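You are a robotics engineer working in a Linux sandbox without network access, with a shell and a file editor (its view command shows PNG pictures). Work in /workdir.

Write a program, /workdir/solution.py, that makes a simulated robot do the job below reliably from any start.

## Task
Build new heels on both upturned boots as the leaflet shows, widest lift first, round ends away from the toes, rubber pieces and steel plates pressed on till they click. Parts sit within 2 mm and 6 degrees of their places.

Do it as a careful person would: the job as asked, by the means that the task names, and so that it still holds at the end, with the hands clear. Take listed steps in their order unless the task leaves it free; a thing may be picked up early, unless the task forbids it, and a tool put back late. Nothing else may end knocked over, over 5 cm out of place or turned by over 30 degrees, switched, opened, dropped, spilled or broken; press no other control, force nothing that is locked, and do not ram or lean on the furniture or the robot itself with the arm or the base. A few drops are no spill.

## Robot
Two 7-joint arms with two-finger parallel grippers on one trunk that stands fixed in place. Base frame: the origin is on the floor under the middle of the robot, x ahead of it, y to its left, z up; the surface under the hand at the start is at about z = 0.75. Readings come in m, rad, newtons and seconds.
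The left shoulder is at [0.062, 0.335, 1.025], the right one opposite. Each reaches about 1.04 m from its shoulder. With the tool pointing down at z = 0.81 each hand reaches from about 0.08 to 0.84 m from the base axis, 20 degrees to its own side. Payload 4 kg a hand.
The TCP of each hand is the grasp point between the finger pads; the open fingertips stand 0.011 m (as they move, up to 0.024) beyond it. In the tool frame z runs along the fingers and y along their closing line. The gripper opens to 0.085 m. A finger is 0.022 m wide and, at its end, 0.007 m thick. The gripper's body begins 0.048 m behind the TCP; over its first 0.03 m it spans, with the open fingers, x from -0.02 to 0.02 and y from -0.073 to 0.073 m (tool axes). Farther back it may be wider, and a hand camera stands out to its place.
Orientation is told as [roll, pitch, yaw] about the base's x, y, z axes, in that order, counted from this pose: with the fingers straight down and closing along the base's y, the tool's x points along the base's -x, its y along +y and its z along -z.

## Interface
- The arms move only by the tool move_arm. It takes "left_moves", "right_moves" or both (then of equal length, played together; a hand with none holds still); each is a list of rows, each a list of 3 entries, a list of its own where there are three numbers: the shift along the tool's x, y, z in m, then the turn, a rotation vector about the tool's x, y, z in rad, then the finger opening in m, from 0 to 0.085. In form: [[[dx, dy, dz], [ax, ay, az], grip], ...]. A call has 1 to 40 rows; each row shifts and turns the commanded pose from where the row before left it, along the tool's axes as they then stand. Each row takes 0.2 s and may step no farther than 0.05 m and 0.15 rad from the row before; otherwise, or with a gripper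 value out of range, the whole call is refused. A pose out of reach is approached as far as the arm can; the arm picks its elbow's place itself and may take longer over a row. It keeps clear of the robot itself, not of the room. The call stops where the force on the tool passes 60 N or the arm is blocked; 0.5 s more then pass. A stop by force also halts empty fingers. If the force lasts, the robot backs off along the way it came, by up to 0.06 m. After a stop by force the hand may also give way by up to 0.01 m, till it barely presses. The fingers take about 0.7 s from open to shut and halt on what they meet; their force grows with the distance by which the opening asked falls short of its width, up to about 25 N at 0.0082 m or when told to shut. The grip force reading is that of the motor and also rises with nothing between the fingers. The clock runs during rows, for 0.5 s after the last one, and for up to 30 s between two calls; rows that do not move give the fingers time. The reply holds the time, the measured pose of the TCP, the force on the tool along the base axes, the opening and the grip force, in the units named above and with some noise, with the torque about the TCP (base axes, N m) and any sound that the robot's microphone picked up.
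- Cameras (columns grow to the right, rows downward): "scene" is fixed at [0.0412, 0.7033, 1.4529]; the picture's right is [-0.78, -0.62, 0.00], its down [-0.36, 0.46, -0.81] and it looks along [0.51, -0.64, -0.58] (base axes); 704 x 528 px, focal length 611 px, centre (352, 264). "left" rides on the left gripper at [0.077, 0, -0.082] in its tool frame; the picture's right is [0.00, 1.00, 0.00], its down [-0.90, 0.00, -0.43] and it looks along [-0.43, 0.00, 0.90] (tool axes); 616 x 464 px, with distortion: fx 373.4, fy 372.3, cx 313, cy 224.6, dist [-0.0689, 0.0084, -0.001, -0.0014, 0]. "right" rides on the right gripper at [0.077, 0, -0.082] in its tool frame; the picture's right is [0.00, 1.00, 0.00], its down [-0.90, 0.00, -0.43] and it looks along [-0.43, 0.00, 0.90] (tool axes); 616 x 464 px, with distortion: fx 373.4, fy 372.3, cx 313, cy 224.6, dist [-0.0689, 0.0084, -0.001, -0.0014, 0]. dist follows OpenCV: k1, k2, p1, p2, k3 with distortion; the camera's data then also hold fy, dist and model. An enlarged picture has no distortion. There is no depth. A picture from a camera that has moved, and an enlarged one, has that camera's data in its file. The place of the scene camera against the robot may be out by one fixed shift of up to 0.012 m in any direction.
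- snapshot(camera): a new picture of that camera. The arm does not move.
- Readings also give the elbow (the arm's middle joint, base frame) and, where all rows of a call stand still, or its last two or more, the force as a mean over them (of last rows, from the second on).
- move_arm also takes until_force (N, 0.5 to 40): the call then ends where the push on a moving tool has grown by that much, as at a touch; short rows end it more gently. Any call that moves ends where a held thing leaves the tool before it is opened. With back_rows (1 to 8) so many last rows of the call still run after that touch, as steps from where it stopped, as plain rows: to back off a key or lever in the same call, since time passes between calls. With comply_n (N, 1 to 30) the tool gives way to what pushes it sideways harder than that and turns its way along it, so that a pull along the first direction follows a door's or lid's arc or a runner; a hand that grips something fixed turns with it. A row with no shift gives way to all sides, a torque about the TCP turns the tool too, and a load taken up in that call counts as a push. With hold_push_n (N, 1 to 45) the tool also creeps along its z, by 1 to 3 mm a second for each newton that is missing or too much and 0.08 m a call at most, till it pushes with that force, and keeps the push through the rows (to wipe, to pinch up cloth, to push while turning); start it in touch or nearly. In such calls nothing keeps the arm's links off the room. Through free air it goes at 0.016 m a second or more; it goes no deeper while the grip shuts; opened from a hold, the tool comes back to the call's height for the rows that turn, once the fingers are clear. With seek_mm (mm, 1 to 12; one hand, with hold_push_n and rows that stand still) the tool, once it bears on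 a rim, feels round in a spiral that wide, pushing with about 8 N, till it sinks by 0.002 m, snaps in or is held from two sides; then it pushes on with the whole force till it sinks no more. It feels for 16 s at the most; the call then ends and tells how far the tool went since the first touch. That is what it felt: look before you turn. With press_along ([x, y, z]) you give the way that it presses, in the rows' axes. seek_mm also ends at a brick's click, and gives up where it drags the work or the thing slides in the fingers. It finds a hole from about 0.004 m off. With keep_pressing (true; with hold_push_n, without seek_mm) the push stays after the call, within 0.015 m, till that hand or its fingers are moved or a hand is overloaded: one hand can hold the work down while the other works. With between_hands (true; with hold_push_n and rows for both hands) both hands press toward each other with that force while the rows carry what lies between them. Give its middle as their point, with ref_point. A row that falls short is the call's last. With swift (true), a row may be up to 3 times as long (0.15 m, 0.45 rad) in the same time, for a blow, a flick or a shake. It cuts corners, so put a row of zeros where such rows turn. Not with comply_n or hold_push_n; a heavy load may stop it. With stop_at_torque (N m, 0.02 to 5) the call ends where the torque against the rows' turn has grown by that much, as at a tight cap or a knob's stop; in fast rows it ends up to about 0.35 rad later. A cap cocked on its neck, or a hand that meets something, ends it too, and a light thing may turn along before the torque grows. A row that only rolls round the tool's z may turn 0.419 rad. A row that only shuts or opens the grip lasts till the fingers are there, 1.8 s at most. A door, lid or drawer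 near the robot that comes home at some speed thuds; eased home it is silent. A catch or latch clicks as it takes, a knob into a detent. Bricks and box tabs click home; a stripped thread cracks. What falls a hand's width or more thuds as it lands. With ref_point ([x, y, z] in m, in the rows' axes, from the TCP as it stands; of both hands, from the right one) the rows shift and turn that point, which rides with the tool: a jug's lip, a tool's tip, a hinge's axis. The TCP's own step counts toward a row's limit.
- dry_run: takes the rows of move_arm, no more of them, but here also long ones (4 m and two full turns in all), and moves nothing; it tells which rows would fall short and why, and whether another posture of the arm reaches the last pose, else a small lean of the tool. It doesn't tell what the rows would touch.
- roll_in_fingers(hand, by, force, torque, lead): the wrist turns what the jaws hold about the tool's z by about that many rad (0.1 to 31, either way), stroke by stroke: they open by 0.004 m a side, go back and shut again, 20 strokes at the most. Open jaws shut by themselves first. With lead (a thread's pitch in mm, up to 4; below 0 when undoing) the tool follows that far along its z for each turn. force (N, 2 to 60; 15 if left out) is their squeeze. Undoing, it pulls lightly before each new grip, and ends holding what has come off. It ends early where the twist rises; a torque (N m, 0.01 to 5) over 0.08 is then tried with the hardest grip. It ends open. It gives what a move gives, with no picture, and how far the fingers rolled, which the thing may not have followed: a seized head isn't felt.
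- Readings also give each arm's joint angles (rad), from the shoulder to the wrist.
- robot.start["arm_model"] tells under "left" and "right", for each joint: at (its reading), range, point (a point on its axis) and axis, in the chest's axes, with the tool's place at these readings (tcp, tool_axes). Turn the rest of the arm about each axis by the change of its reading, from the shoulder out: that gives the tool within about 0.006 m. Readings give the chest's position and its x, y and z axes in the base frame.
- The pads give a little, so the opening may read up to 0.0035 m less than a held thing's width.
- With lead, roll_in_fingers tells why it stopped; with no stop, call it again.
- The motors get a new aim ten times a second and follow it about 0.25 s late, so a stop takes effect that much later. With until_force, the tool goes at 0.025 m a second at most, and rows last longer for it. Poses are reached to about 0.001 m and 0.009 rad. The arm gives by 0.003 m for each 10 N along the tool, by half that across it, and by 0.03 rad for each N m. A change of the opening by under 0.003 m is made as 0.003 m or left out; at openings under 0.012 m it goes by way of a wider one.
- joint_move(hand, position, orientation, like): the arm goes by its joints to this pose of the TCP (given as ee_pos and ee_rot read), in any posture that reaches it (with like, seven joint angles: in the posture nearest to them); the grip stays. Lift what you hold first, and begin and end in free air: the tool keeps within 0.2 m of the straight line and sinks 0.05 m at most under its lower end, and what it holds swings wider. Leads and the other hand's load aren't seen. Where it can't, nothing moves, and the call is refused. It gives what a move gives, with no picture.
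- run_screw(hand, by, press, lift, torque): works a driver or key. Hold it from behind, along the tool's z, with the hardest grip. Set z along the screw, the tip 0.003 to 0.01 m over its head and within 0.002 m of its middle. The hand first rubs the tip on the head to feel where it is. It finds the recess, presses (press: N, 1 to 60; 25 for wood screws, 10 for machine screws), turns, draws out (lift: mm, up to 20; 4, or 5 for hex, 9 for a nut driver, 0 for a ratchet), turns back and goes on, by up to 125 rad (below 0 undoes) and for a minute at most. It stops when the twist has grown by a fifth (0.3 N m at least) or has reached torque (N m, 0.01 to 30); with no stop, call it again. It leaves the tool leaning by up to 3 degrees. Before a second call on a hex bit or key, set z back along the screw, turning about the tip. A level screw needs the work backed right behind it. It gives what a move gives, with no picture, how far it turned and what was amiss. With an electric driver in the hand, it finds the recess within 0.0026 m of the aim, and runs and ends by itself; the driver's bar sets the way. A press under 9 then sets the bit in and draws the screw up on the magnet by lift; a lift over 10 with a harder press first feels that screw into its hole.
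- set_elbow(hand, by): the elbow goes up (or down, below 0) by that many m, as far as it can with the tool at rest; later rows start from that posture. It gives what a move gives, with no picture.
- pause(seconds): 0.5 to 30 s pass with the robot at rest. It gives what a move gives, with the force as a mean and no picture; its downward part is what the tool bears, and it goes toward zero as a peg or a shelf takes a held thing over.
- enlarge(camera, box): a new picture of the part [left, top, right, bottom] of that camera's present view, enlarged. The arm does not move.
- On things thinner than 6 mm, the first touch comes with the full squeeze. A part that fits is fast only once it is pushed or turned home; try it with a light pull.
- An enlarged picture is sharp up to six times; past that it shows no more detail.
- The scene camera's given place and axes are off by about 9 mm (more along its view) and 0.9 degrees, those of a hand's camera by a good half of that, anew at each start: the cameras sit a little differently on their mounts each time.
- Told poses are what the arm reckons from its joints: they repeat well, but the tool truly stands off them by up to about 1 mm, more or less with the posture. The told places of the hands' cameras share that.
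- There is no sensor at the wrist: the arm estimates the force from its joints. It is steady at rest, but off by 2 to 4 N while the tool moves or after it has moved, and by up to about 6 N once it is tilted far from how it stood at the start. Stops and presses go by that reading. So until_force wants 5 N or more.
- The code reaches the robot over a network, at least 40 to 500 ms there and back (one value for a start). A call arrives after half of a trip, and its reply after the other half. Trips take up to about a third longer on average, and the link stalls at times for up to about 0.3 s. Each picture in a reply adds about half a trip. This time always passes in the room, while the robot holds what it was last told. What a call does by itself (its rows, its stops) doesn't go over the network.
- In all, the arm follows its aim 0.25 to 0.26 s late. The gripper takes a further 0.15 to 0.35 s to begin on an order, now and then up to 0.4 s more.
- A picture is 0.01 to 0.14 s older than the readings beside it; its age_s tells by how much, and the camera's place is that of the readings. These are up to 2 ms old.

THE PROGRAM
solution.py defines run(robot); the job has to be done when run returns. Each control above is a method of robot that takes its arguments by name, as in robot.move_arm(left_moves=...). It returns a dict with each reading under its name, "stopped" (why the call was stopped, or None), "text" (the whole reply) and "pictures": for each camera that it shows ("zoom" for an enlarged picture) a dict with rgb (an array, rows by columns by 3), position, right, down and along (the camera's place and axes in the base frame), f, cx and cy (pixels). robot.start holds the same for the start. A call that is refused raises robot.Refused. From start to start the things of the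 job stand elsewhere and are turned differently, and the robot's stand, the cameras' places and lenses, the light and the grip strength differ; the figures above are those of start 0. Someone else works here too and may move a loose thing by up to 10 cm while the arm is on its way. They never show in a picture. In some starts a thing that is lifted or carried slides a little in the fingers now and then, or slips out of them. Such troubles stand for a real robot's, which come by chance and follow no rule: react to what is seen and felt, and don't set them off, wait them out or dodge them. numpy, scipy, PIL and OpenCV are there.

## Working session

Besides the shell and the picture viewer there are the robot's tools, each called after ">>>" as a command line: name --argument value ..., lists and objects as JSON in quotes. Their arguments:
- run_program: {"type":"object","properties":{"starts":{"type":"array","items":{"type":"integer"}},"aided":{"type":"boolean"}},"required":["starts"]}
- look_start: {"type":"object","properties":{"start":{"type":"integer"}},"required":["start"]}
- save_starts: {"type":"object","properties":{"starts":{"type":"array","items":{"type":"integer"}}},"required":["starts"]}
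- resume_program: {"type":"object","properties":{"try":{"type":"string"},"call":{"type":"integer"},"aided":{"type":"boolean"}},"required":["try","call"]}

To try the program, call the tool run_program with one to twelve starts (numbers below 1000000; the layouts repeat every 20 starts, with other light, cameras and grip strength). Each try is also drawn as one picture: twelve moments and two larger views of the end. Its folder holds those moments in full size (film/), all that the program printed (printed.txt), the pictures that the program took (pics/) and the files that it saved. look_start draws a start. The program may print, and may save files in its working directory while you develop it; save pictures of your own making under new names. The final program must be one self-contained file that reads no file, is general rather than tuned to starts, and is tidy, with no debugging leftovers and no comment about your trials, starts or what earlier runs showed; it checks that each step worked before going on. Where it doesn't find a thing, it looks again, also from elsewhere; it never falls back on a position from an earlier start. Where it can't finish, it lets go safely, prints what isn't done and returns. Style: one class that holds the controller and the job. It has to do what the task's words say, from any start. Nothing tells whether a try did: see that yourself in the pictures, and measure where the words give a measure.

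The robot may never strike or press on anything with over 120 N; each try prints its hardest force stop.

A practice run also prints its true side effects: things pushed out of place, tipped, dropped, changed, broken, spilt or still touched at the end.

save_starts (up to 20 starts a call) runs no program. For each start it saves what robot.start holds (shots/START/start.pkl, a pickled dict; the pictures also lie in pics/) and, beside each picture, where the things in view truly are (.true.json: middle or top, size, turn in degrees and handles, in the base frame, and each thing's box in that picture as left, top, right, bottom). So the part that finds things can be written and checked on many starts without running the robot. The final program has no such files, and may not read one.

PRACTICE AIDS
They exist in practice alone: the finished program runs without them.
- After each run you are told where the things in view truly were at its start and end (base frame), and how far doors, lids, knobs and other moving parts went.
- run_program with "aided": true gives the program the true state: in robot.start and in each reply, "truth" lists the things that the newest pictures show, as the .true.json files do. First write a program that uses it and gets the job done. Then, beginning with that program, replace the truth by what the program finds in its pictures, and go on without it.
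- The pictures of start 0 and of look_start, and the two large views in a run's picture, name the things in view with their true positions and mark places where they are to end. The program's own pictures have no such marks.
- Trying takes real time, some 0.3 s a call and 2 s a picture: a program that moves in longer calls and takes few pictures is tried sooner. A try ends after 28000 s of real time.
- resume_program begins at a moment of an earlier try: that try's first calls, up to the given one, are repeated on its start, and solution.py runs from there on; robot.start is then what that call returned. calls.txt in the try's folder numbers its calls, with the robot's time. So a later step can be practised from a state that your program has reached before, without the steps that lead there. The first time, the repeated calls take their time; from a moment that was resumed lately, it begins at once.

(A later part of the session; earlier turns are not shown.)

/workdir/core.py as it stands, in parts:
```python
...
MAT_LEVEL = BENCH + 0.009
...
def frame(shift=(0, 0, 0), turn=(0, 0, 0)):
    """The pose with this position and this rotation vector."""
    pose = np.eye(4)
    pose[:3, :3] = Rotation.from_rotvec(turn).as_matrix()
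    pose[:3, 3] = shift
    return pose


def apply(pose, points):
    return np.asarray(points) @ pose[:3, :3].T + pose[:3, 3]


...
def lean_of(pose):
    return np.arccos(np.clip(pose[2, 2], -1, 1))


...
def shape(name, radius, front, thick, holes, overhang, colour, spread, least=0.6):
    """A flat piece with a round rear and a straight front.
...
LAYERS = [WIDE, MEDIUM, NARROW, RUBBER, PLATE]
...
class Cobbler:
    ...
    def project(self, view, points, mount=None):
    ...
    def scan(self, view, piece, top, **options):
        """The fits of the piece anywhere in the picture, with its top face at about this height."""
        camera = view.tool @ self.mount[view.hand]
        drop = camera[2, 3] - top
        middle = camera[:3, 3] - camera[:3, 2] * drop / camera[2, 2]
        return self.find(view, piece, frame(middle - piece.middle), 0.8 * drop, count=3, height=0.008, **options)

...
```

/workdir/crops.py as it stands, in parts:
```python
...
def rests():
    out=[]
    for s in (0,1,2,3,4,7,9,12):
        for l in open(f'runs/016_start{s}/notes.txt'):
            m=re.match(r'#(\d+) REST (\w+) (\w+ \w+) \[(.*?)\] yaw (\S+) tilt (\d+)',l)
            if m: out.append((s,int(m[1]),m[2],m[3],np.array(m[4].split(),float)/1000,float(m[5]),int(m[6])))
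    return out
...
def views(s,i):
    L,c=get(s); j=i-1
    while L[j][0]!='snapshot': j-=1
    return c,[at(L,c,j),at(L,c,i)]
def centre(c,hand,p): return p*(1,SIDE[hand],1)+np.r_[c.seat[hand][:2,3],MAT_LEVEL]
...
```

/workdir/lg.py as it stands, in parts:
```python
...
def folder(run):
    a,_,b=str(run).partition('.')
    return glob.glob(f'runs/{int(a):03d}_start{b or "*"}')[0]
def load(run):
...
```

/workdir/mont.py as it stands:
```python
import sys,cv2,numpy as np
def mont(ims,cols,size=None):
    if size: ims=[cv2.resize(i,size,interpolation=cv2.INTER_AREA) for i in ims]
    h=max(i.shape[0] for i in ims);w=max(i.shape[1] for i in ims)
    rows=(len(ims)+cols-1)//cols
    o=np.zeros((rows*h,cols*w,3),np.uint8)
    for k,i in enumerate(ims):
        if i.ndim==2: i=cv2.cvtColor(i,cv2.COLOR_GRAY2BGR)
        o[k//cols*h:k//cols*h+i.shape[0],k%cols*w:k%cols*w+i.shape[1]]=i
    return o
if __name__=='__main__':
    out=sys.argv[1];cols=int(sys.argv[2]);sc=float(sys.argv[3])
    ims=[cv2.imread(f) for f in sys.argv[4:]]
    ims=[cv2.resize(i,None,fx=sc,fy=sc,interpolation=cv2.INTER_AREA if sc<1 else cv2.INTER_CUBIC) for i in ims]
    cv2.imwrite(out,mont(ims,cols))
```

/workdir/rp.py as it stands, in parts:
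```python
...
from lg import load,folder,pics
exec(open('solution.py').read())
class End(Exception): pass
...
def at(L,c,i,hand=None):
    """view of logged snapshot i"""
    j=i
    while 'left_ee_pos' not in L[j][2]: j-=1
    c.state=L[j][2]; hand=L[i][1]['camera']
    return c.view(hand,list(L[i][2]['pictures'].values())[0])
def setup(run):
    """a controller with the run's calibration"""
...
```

View /workdir/v/a.jpg

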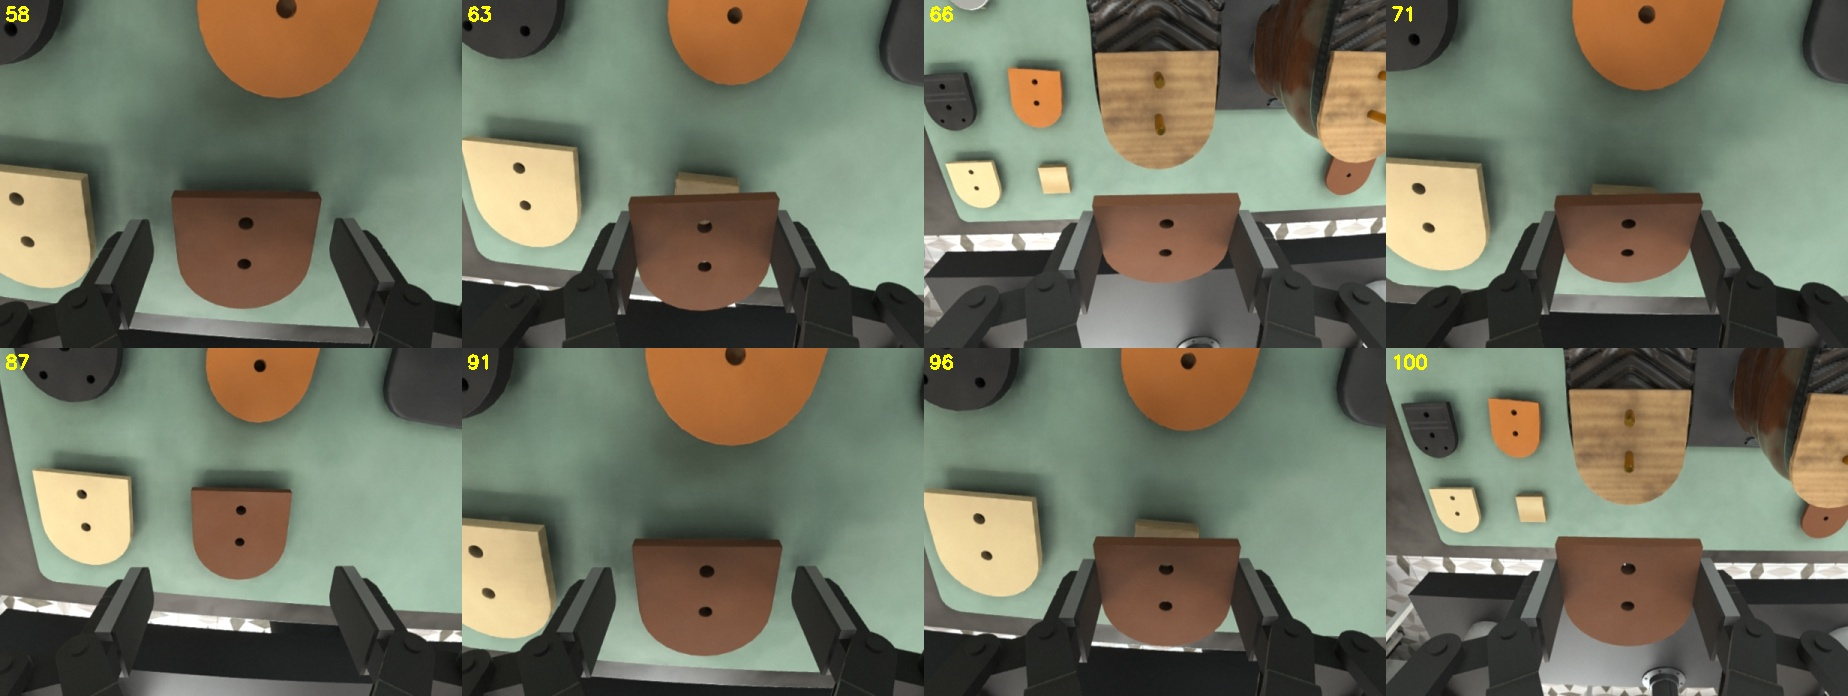

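```bash
cd /workdir && sed -i "s|exec(open('solution.py').read())|exec(open('core.py').read()+open('devtail.py').read())|" rp.py && python3 crops.py 0.179 12.222 4.148 2.168 1.121 4.105 9.104 3.81 7.74 2.85 0.57 1.56
```

```text
(no output)
```

View /workdir/v/a.jpg

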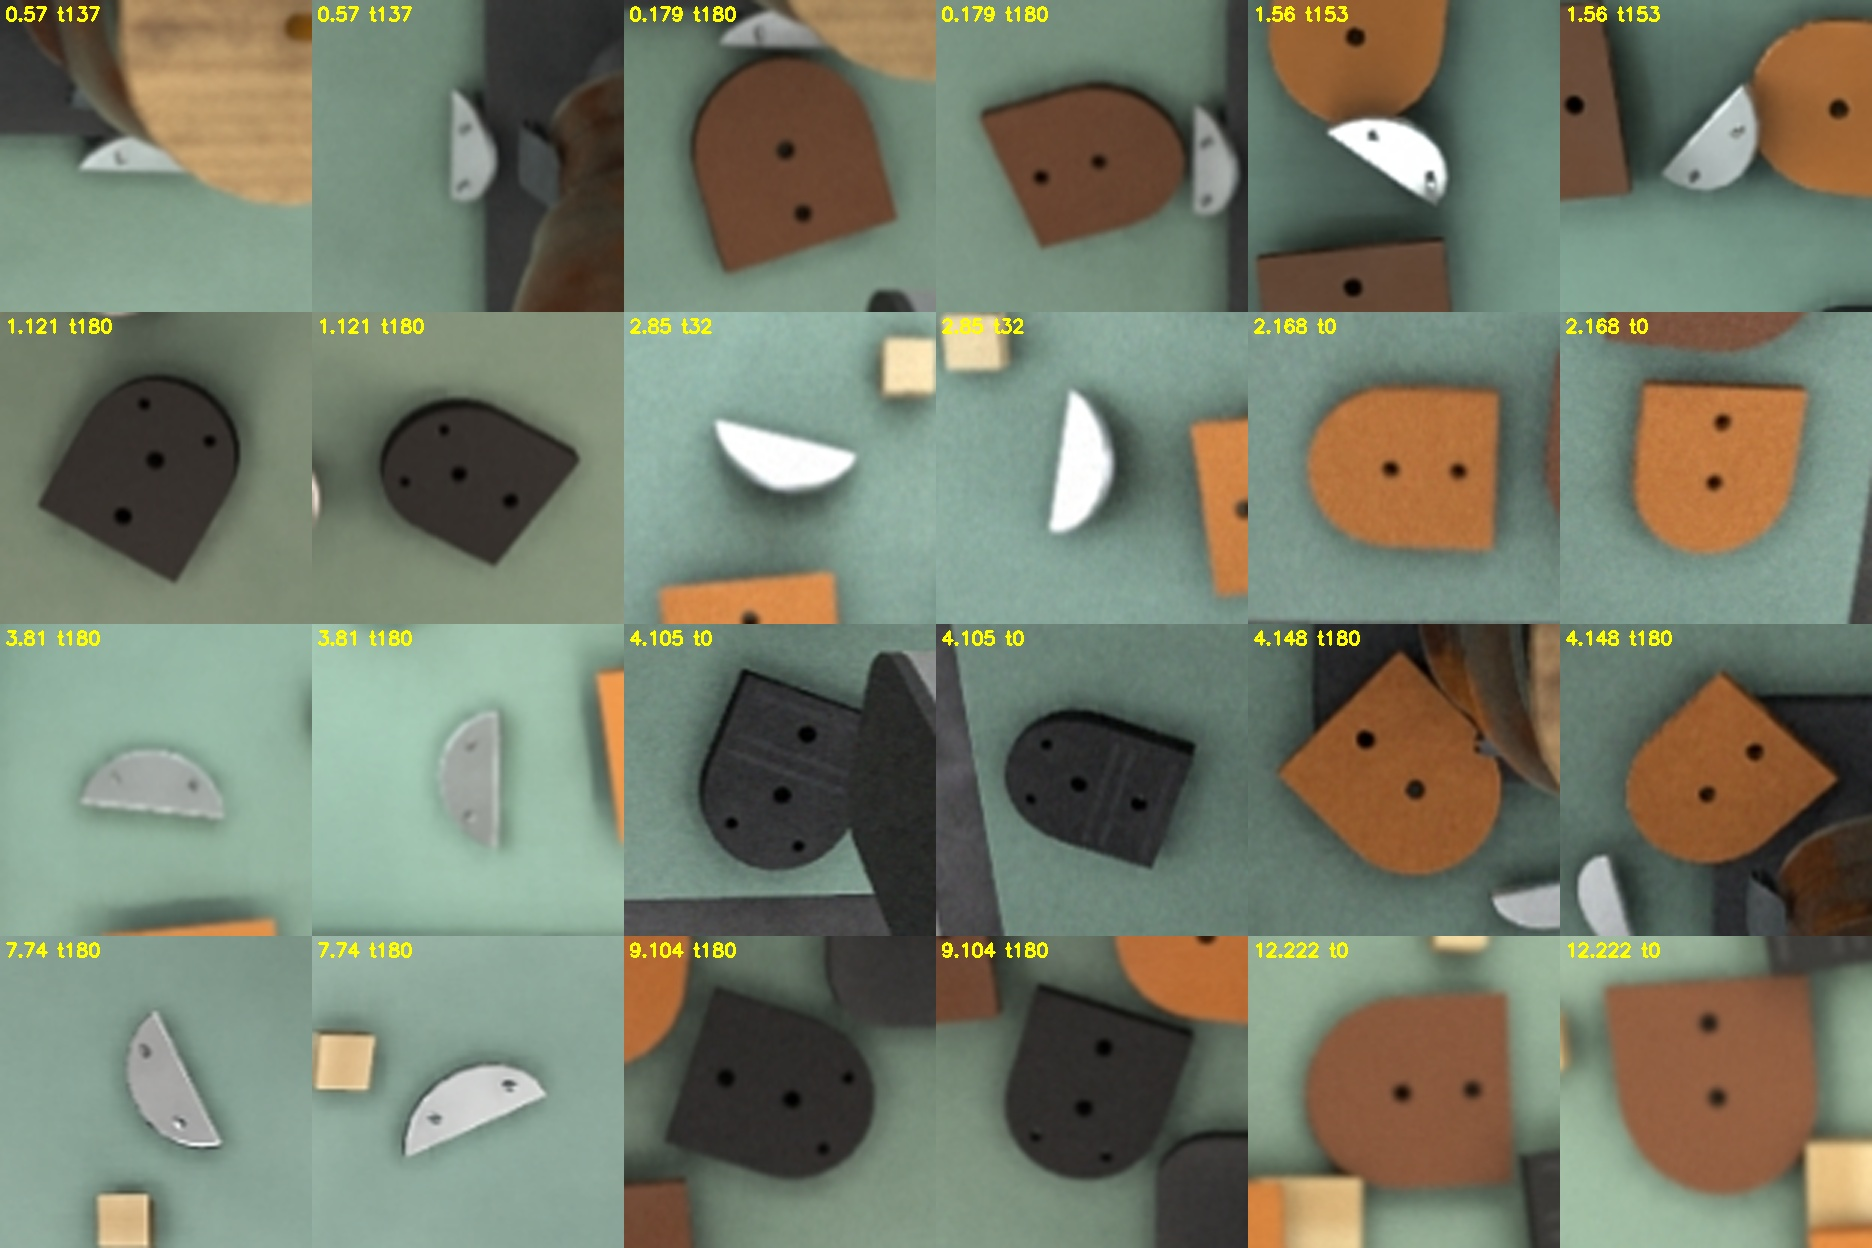

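```bash
cd /workdir && cat > t_find.py <<'EOF'
exec(open('crops.py').read().split("if __name__")[0])
from multiprocessing import Pool
BY={p.name:p for p in LAYERS}
def one(r):
    s,i,hand,name,p,yaw,tilt=r
    c,V=views(s,i); piece=BY[name]; true=centre(c,hand,p); out=[]
    for v in V:
        fits=c.scan(v,piece,MAT_LEVEL+0.004+piece.thick,strict=-0.12,lean=0.2,reach=0.004)
        d=[np.linalg.norm((apply(f.pose,piece.middle)-true)[:2]) for f in fits]
        hit=[(f,x) for f,x in zip(fits,d) if x<0.015]
        out.append(('q%.2f c%.2f d%2.0f l%2.0f'%(hit[0][0].quality,hit[0][0].likeness,hit[0][1]*1000,np.degrees(lean_of(hit[0][0].pose))) if hit else '-'*19)+' +%d'%(len(fits)-len(hit)))
    return '%2d.%3d %-6s %-16s t%3d  '%(s,i,name[:6],np.round(p*1000).astype(int),tilt)+' | '.join(out)
if __name__=='__main__':
    cv2.setNumThreads(1)
    R=sorted(rests(),key=lambda r:r[3])
    with Pool(4) as P: print('\n'.join(P.map(one,R)))
EOF
nproc; time python3 t_find.py; python3 -c "
import pickle;s=pickle.load(open('shots/0/start.pkl','rb'));print(s['arm_model']['left']['range'])"
```

```text
2
 0.159 narrow [-43  16  26]    t128  ------------------- +0 | ------------------- +0
 1.153 narrow [-35  60   8]    t 11  q0.98 c0.99 d 1 l 7 +0 | q0.86 c1.00 d 0 l 6 +0
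 2.148 narrow [-75  85  13]    t 23  q0.98 c0.94 d 1 l21 +0 | q0.56 c0.96 d 5 l11 +0
 2.168 narrow [-125   47    3] t  0  q0.87 c0.97 d 0 l 5 +0 | q0.86 c0.99 d 4 l 4 +0
 3.143 narrow [-9 94 10]       t 15  q0.94 c0.96 d 1 l14 +0 | q0.97 c0.99 d 2 l15 +0
 3.163 narrow [-30  65  15]    t 17  q0.92 c1.00 d 1 l 9 +0 | q0.90 c0.98 d 2 l11 +0
 4.148 narrow [-33  25  11]    t180  q0.90 c0.97 d 1 l 2 +0 | q0.87 c0.97 d 4 l 3 +0
 4.168 narrow [-34  62   8]    t 11  q0.94 c0.97 d 1 l 8 +1 | q0.90 c1.00 d 2 l 4 +1
 7.155 narrow [-20 100  11]    t 18  q0.91 c0.96 d 1 l16 +0 | q0.98 c0.95 d 3 l17 +0
 9.150 narrow [-53  14  11]    t179  q0.98 c0.91 d 2 l 3 +0 | q0.87 c0.89 d 6 l 1 +0
 9.171 narrow [-35 -23  11]    t166  q0.62 c0.96 d 3 l 9 +1 | q0.80 c0.99 d 8 l14 +1
12.180 narrow [-32  90   9]    t 14  q0.85 c0.95 d 1 l 5 +0 | q0.84 c0.99 d 1 l13 +0
 0. 97 rubber [-24 160  16]    t 28  q0.59 c0.99 d 1 l12 +0 | q0.77 c1.00 d 1 l16 +0
 0.119 rubber [-10 250   9]    t163  q0.97 c0.98 d 3 l16 +0 | q0.83 c0.95 d 2 l16 +0
 1. 98 rubber [-21 171  12]    t 20  q0.61 c1.00 d 3 l13 +0 | q0.66 c0.99 d 1 l 6 +0
 1.121 rubber [-110   -7    4] t180  q1.00 c0.93 d 1 l 1 +0 | q0.99 c0.93 d 3 l 1 +0
 2.105 rubber [-45  11  26]    t127  ------------------- +0 | ------------------- +0
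 2.125 rubber [-18 213  14]    t  0  q0.92 c0.99 d 1 l 1 +0 | q0.89 c0.94 d 1 l 0 +0
 3.101 rubber [-34  25  12]    t168  q0.85 c0.95 d 0 l12 +0 | q0.83 c1.00 d 1 l13 +0
 3.122 rubber [-53  51   9]    t172  q0.93 c0.98 d 1 l 9 +1 | q0.87 c0.97 d 1 l 9 +0
 4.105 rubber [-137  -15    4] t  0  q1.00 c0.84 d 1 l 1 +0 | q1.00 c0.95 d 0 l 1 +0
 4.126 rubber [-17 196  13]    t 20  q0.89 c0.99 d 1 l12 +0 | q0.95 c1.00 d 1 l20 +1
 7.115 rubber [-45  27  10]    t168  q0.83 c0.90 d 1 l12 +0 | q0.89 c0.94 d 2 l12 +0
 7.135 rubber [-26 154  18]    t147  ------------------- +1 | q0.59 c0.98 d 1 l 6 +1
 9.104 rubber [-57  67   4]    t180  q0.95 c0.99 d 0 l 3 +0 | q0.94 c0.99 d 1 l 1 +0
 9.124 rubber [-49  35  10]    t170  q0.87 c1.00 d 0 l11 +0 | q0.85 c0.99 d 2 l10 +0
12.101 rubber [-28 140  20]    t  0  q0.79 c0.99 d 1 l 2 +0 | q0.89 c0.94 d 1 l 3 +0
12.121 rubber [-19 219  14]    t  0  q0.93 c0.97 d 2 l 1 +0 | q0.91 c0.95 d 1 l 1 +0
 0. 57 steel  [-40 -26  10]    t137  ------------------- +2 | ------------------- +2
 0. 77 steel  [ 49 126   4]    t 32  ------------------- +3 | ------------------- +2
 1. 56 steel  [-56 109  15]    t153  q0.83 c0.75 d 1 l13 +2 | q0.77 c0.95 d 2 l 5 +1
 1. 76 steel  [-51 -17   4]    t 32  ------------------- +2 | ------------------- +0
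 2. 65 steel  [ 48 119   4]    t 32  q0.83 c0.96 d 1 l18 +1 | ------------------- +1
 2. 85 steel  [ 50 131   4]    t 32  ------------------- +3 | q0.74 c0.90 d 2 l17 +1
 3. 58 steel  [ 68 166   6]    t 41  q1.00 c0.97 d 2 l 9 +2 | ------------------- +0
 3. 81 steel  [ 61 109   4]    t180  ------------------- +3 | ------------------- +2
 4. 65 steel  [-68 -23   4]    t 28  ------------------- +2 | q0.68 c0.93 d 3 l 9 +2
 4. 85 steel  [19 68  4]       t 32  ------------------- +2 | q0.94 c0.96 d 4 l 6 +1
 7. 74 steel  [123 159   4]    t180  ------------------- +2 | q0.96 c0.92 d 2 l 4 +0
 7. 95 steel  [-67 -21   4]    t 28  q0.98 c0.92 d 2 l25 +2 | q0.66 c0.95 d 3 l 8 +0
 9. 62 steel  [-64 -32   4]    t 32  q0.77 c0.97 d 1 l 6 +1 | q0.74 c0.97 d 2 l 4 +2
 9. 84 steel  [56 96  4]       t180  q1.00 c0.98 d 1 l 4 +1 | ------------------- +2
12. 61 steel  [ 52 125   4]    t 32  ------------------- +1 | q0.81 c0.93 d 1 l19 +2
12. 81 steel  [-65 -31   4]    t 32  ------------------- +2 | ------------------- +0
 0.179 wide l [-82 -26   3]    t180  q0.85 c0.99 d 1 l 4 +2 | q0.86 c0.99 d 8 l 3 +0
 0.199 wide l [-78  33   9]    t 11  q0.88 c0.98 d 1 l11 +1 | q0.94 c0.99 d 2 l10 +1
 1.173 wide l [-90  71   5]    t  4  q0.90 c0.94 d 1 l 6 +2 | q0.96 c0.98 d 2 l 3 +1
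 1.193 wide l [-93  18  11]    t180  q0.88 c0.99 d 1 l 4 +2 | q0.85 c0.97 d 7 l 4 +0
 2.199 wide l [-118  123   13] t  0  q0.93 c0.99 d 1 l 1 +1 | q0.90 c0.99 d 1 l 1 +0
 3.183 wide l [-58 -48   7]    t172  q0.49 c1.00 d 4 l 7 +2 | q0.82 c0.99 d 9 l 9 +0
 3.205 wide l [-108  110   13] t  0  q0.87 c0.98 d 3 l 3 +2 | q0.88 c0.98 d 2 l 2 +1
 4.188 wide l [-74 -64  10]    t 12  ------------------- +1 | q0.66 c0.95 d 4 l 8 +0
 4.208 wide l [-118  122   13] t  0  q0.88 c0.99 d 1 l 2 +1 | q0.79 c1.00 d 2 l 1 +1
 7.217 wide l [-117  121   13] t  0  q0.86 c0.97 d 1 l 6 +2 | q0.82 c0.99 d 2 l 1 +1
 9.191 wide l [-73 -11  16]    t173  q0.81 c0.90 d 5 l 9 +2 | q0.81 c0.96 d12 l 7 +1
 9.211 wide l [-47 -29  14]    t166  q0.60 c0.99 d 4 l 9 +2 | q0.53 c1.00 d 6 l 1 +1
12.200 wide l [-107  112   13] t  0  q0.88 c0.98 d 2 l 4 +2 | q0.84 c0.97 d 3 l 1 +0
12.222 wide l [ 27 155   3]    t  0  q0.81 c0.99 d 1 l 5 +1 | q0.85 c0.96 d 2 l 5 +0
[[-3.05433, 3.05433], [-2.19911, 2.19911], [-3.05433, 3.05433], [0.03491, 2.53073], [-3.05433, 3.05433], [-2.04204, 2.04204], [-3.05433, 3.05433]]
real	0m53.580s
user	1m43.757s
sys	0m2.395s
```

```bash
cd /workdir && cat > t_face.py <<'EOF'
exec(open('rp.py').read())
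from mont import mont
import re
ims=[];ims2=[]
for s in (5,8,10,11,12,13,14,15,16,17,18,19):
    L,c=setup(f'14.{s}')
    seen=set()
    for l in open(folder(f'14.{s}')+'/notes.txt'):
        m=re.match(r'#(\d+) before grip (rubber piece|steel plate) q\S+ s\S+ c\S+ <(.*?) \| (.*?)>',l)
        if not m: continue
        v=at(L,c,int(m[1]))
        if (m[2],v.hand) in seen or v.hand!=('left','right')[s%2]: continue
        seen.add((m[2],v.hand))
        pose=frame(np.array(m[3].split(),float)/1000); pose[:3,:3]=Rotation.from_euler('xyz',np.array(m[4].split(),float),degrees=True).as_matrix()
        xs,ys=np.arange(-0.03,0.036,0.00025),np.arange(-0.028,0.028,0.00025)
        if m[2][0]=='s': xs=np.arange(-0.028,0,0.00025)
        g=np.stack([*np.meshgrid(xs,ys),np.zeros((len(ys),len(xs)))],-1)
        px=c.project(v,apply(pose,g.reshape(-1,3))).reshape(len(ys),len(xs),2).astype(np.float32)
        f=cv2.remap(v.rgb,px,None,cv2.INTER_LINEAR)
        if m[2][0]=='r':
            prof=np.median(np.log(f.mean(2)+5)[(abs(ys)>0.006)&(abs(ys)<0.018)],axis=0)
            print(s,' '.join('%3d'%(100*(prof[np.argmin(abs(xs-x))]-np.median(prof[(xs>0.003)&(xs<0.032)]))) for x in np.arange(0.003,0.0335,0.001)))
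            ims.append(np.clip(f*2.5,0,255).astype(np.uint8)[...,::-1])
        else: ims2.append(f.astype(np.uint8)[...,::-1])
a=mont(ims,6); b=mont(ims2,12); w=max(a.shape[1],b.shape[1])
cv2.imwrite('v/a.jpg',np.vstack([np.pad(x,((0,0),(0,w-x.shape[1]),(0,0))) for x in (a,b)]))
EOF
python3 t_face.py
```

```text
5   9   8   7   9  21  18  -8   0   2   4  17  14  -3  -4  -2   0   0   0   0  -1  -2  -3  -3  -5  -6   7   6  -4 -17 -17 -14
8  11  11  10  10  21  18 -10   4   5   6  16  12 -21   0   2   3   0   0  -1  -2  -3  -4  -4  -6  -7   0  -1 -14 -16 -14 -11
10  14  13  12  10  20  17 -27   1   3   6  15  13 -13  -3  -1   0   0  -1   0  -2  -1   0   0   0  -1   6   1 -25 -14 -12  -9
11   9   9   9  10  22  21  -9   6   5   8  19  17 -10   0   1   0   0   0  -1  -2  -5  -5  -8 -12 -17  -6 -10 -26 -35 -32 -33
12   8   7   7   9  18  16  -1   2   3   6  14  13  -1   0   0   1   0   0  -1  -3  -3  -5  -6  -6  -7  -1  -1 -12 -16 -15 -12
13   7   6   7   8  22  18  -7   2   4   5  17  17  -4  -1  -2   0   0  -2  -1  -1  -5  -6  -9  -9  -8   6   4  -6 -15 -14 -10
14   8   7   6   8  21  21 -19   4   3   4  17  15  -7   0   1   0   1  -2  -2  -3  -5  -6  -6  -7  -8  -1  -2 -16 -20 -19 -21
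15   4   4   4   8  18  17  -1   1   2   5  16  15  -7   0   0   0   0  -1  -1  -3  -4  -5  -6  -7  -9   1   0 -15 -24 -23 -22
16  12  12  11  16  23  23   0   7   7   9  18  17  -1   1   3   2   0  -3  -5  -7 -11 -12 -15 -16 -17 -11 -15 -24 -26 -28 -26
17   7   7   6   7  20  19  -3   1   2   5  18  15  -2  -2  -1   0   0  -1  -2  -3  -3  -5  -5  -6  -8   4   4  -4 -18 -18 -18
18   9   9   9   8  20  19 -30   5   4   5  17  13  -4  -1   0   1   0   0  -2  -2  -3  -3  -6  -6  -8   0  -1 -12 -15 -15 -14
19   8   7   7   9  19  18   0   0   1   6  16  16   0  -2   0   0   0   0  -1  -1  -1  -3  -4  -5  -7   3   1  -6 -20 -19 -17
```

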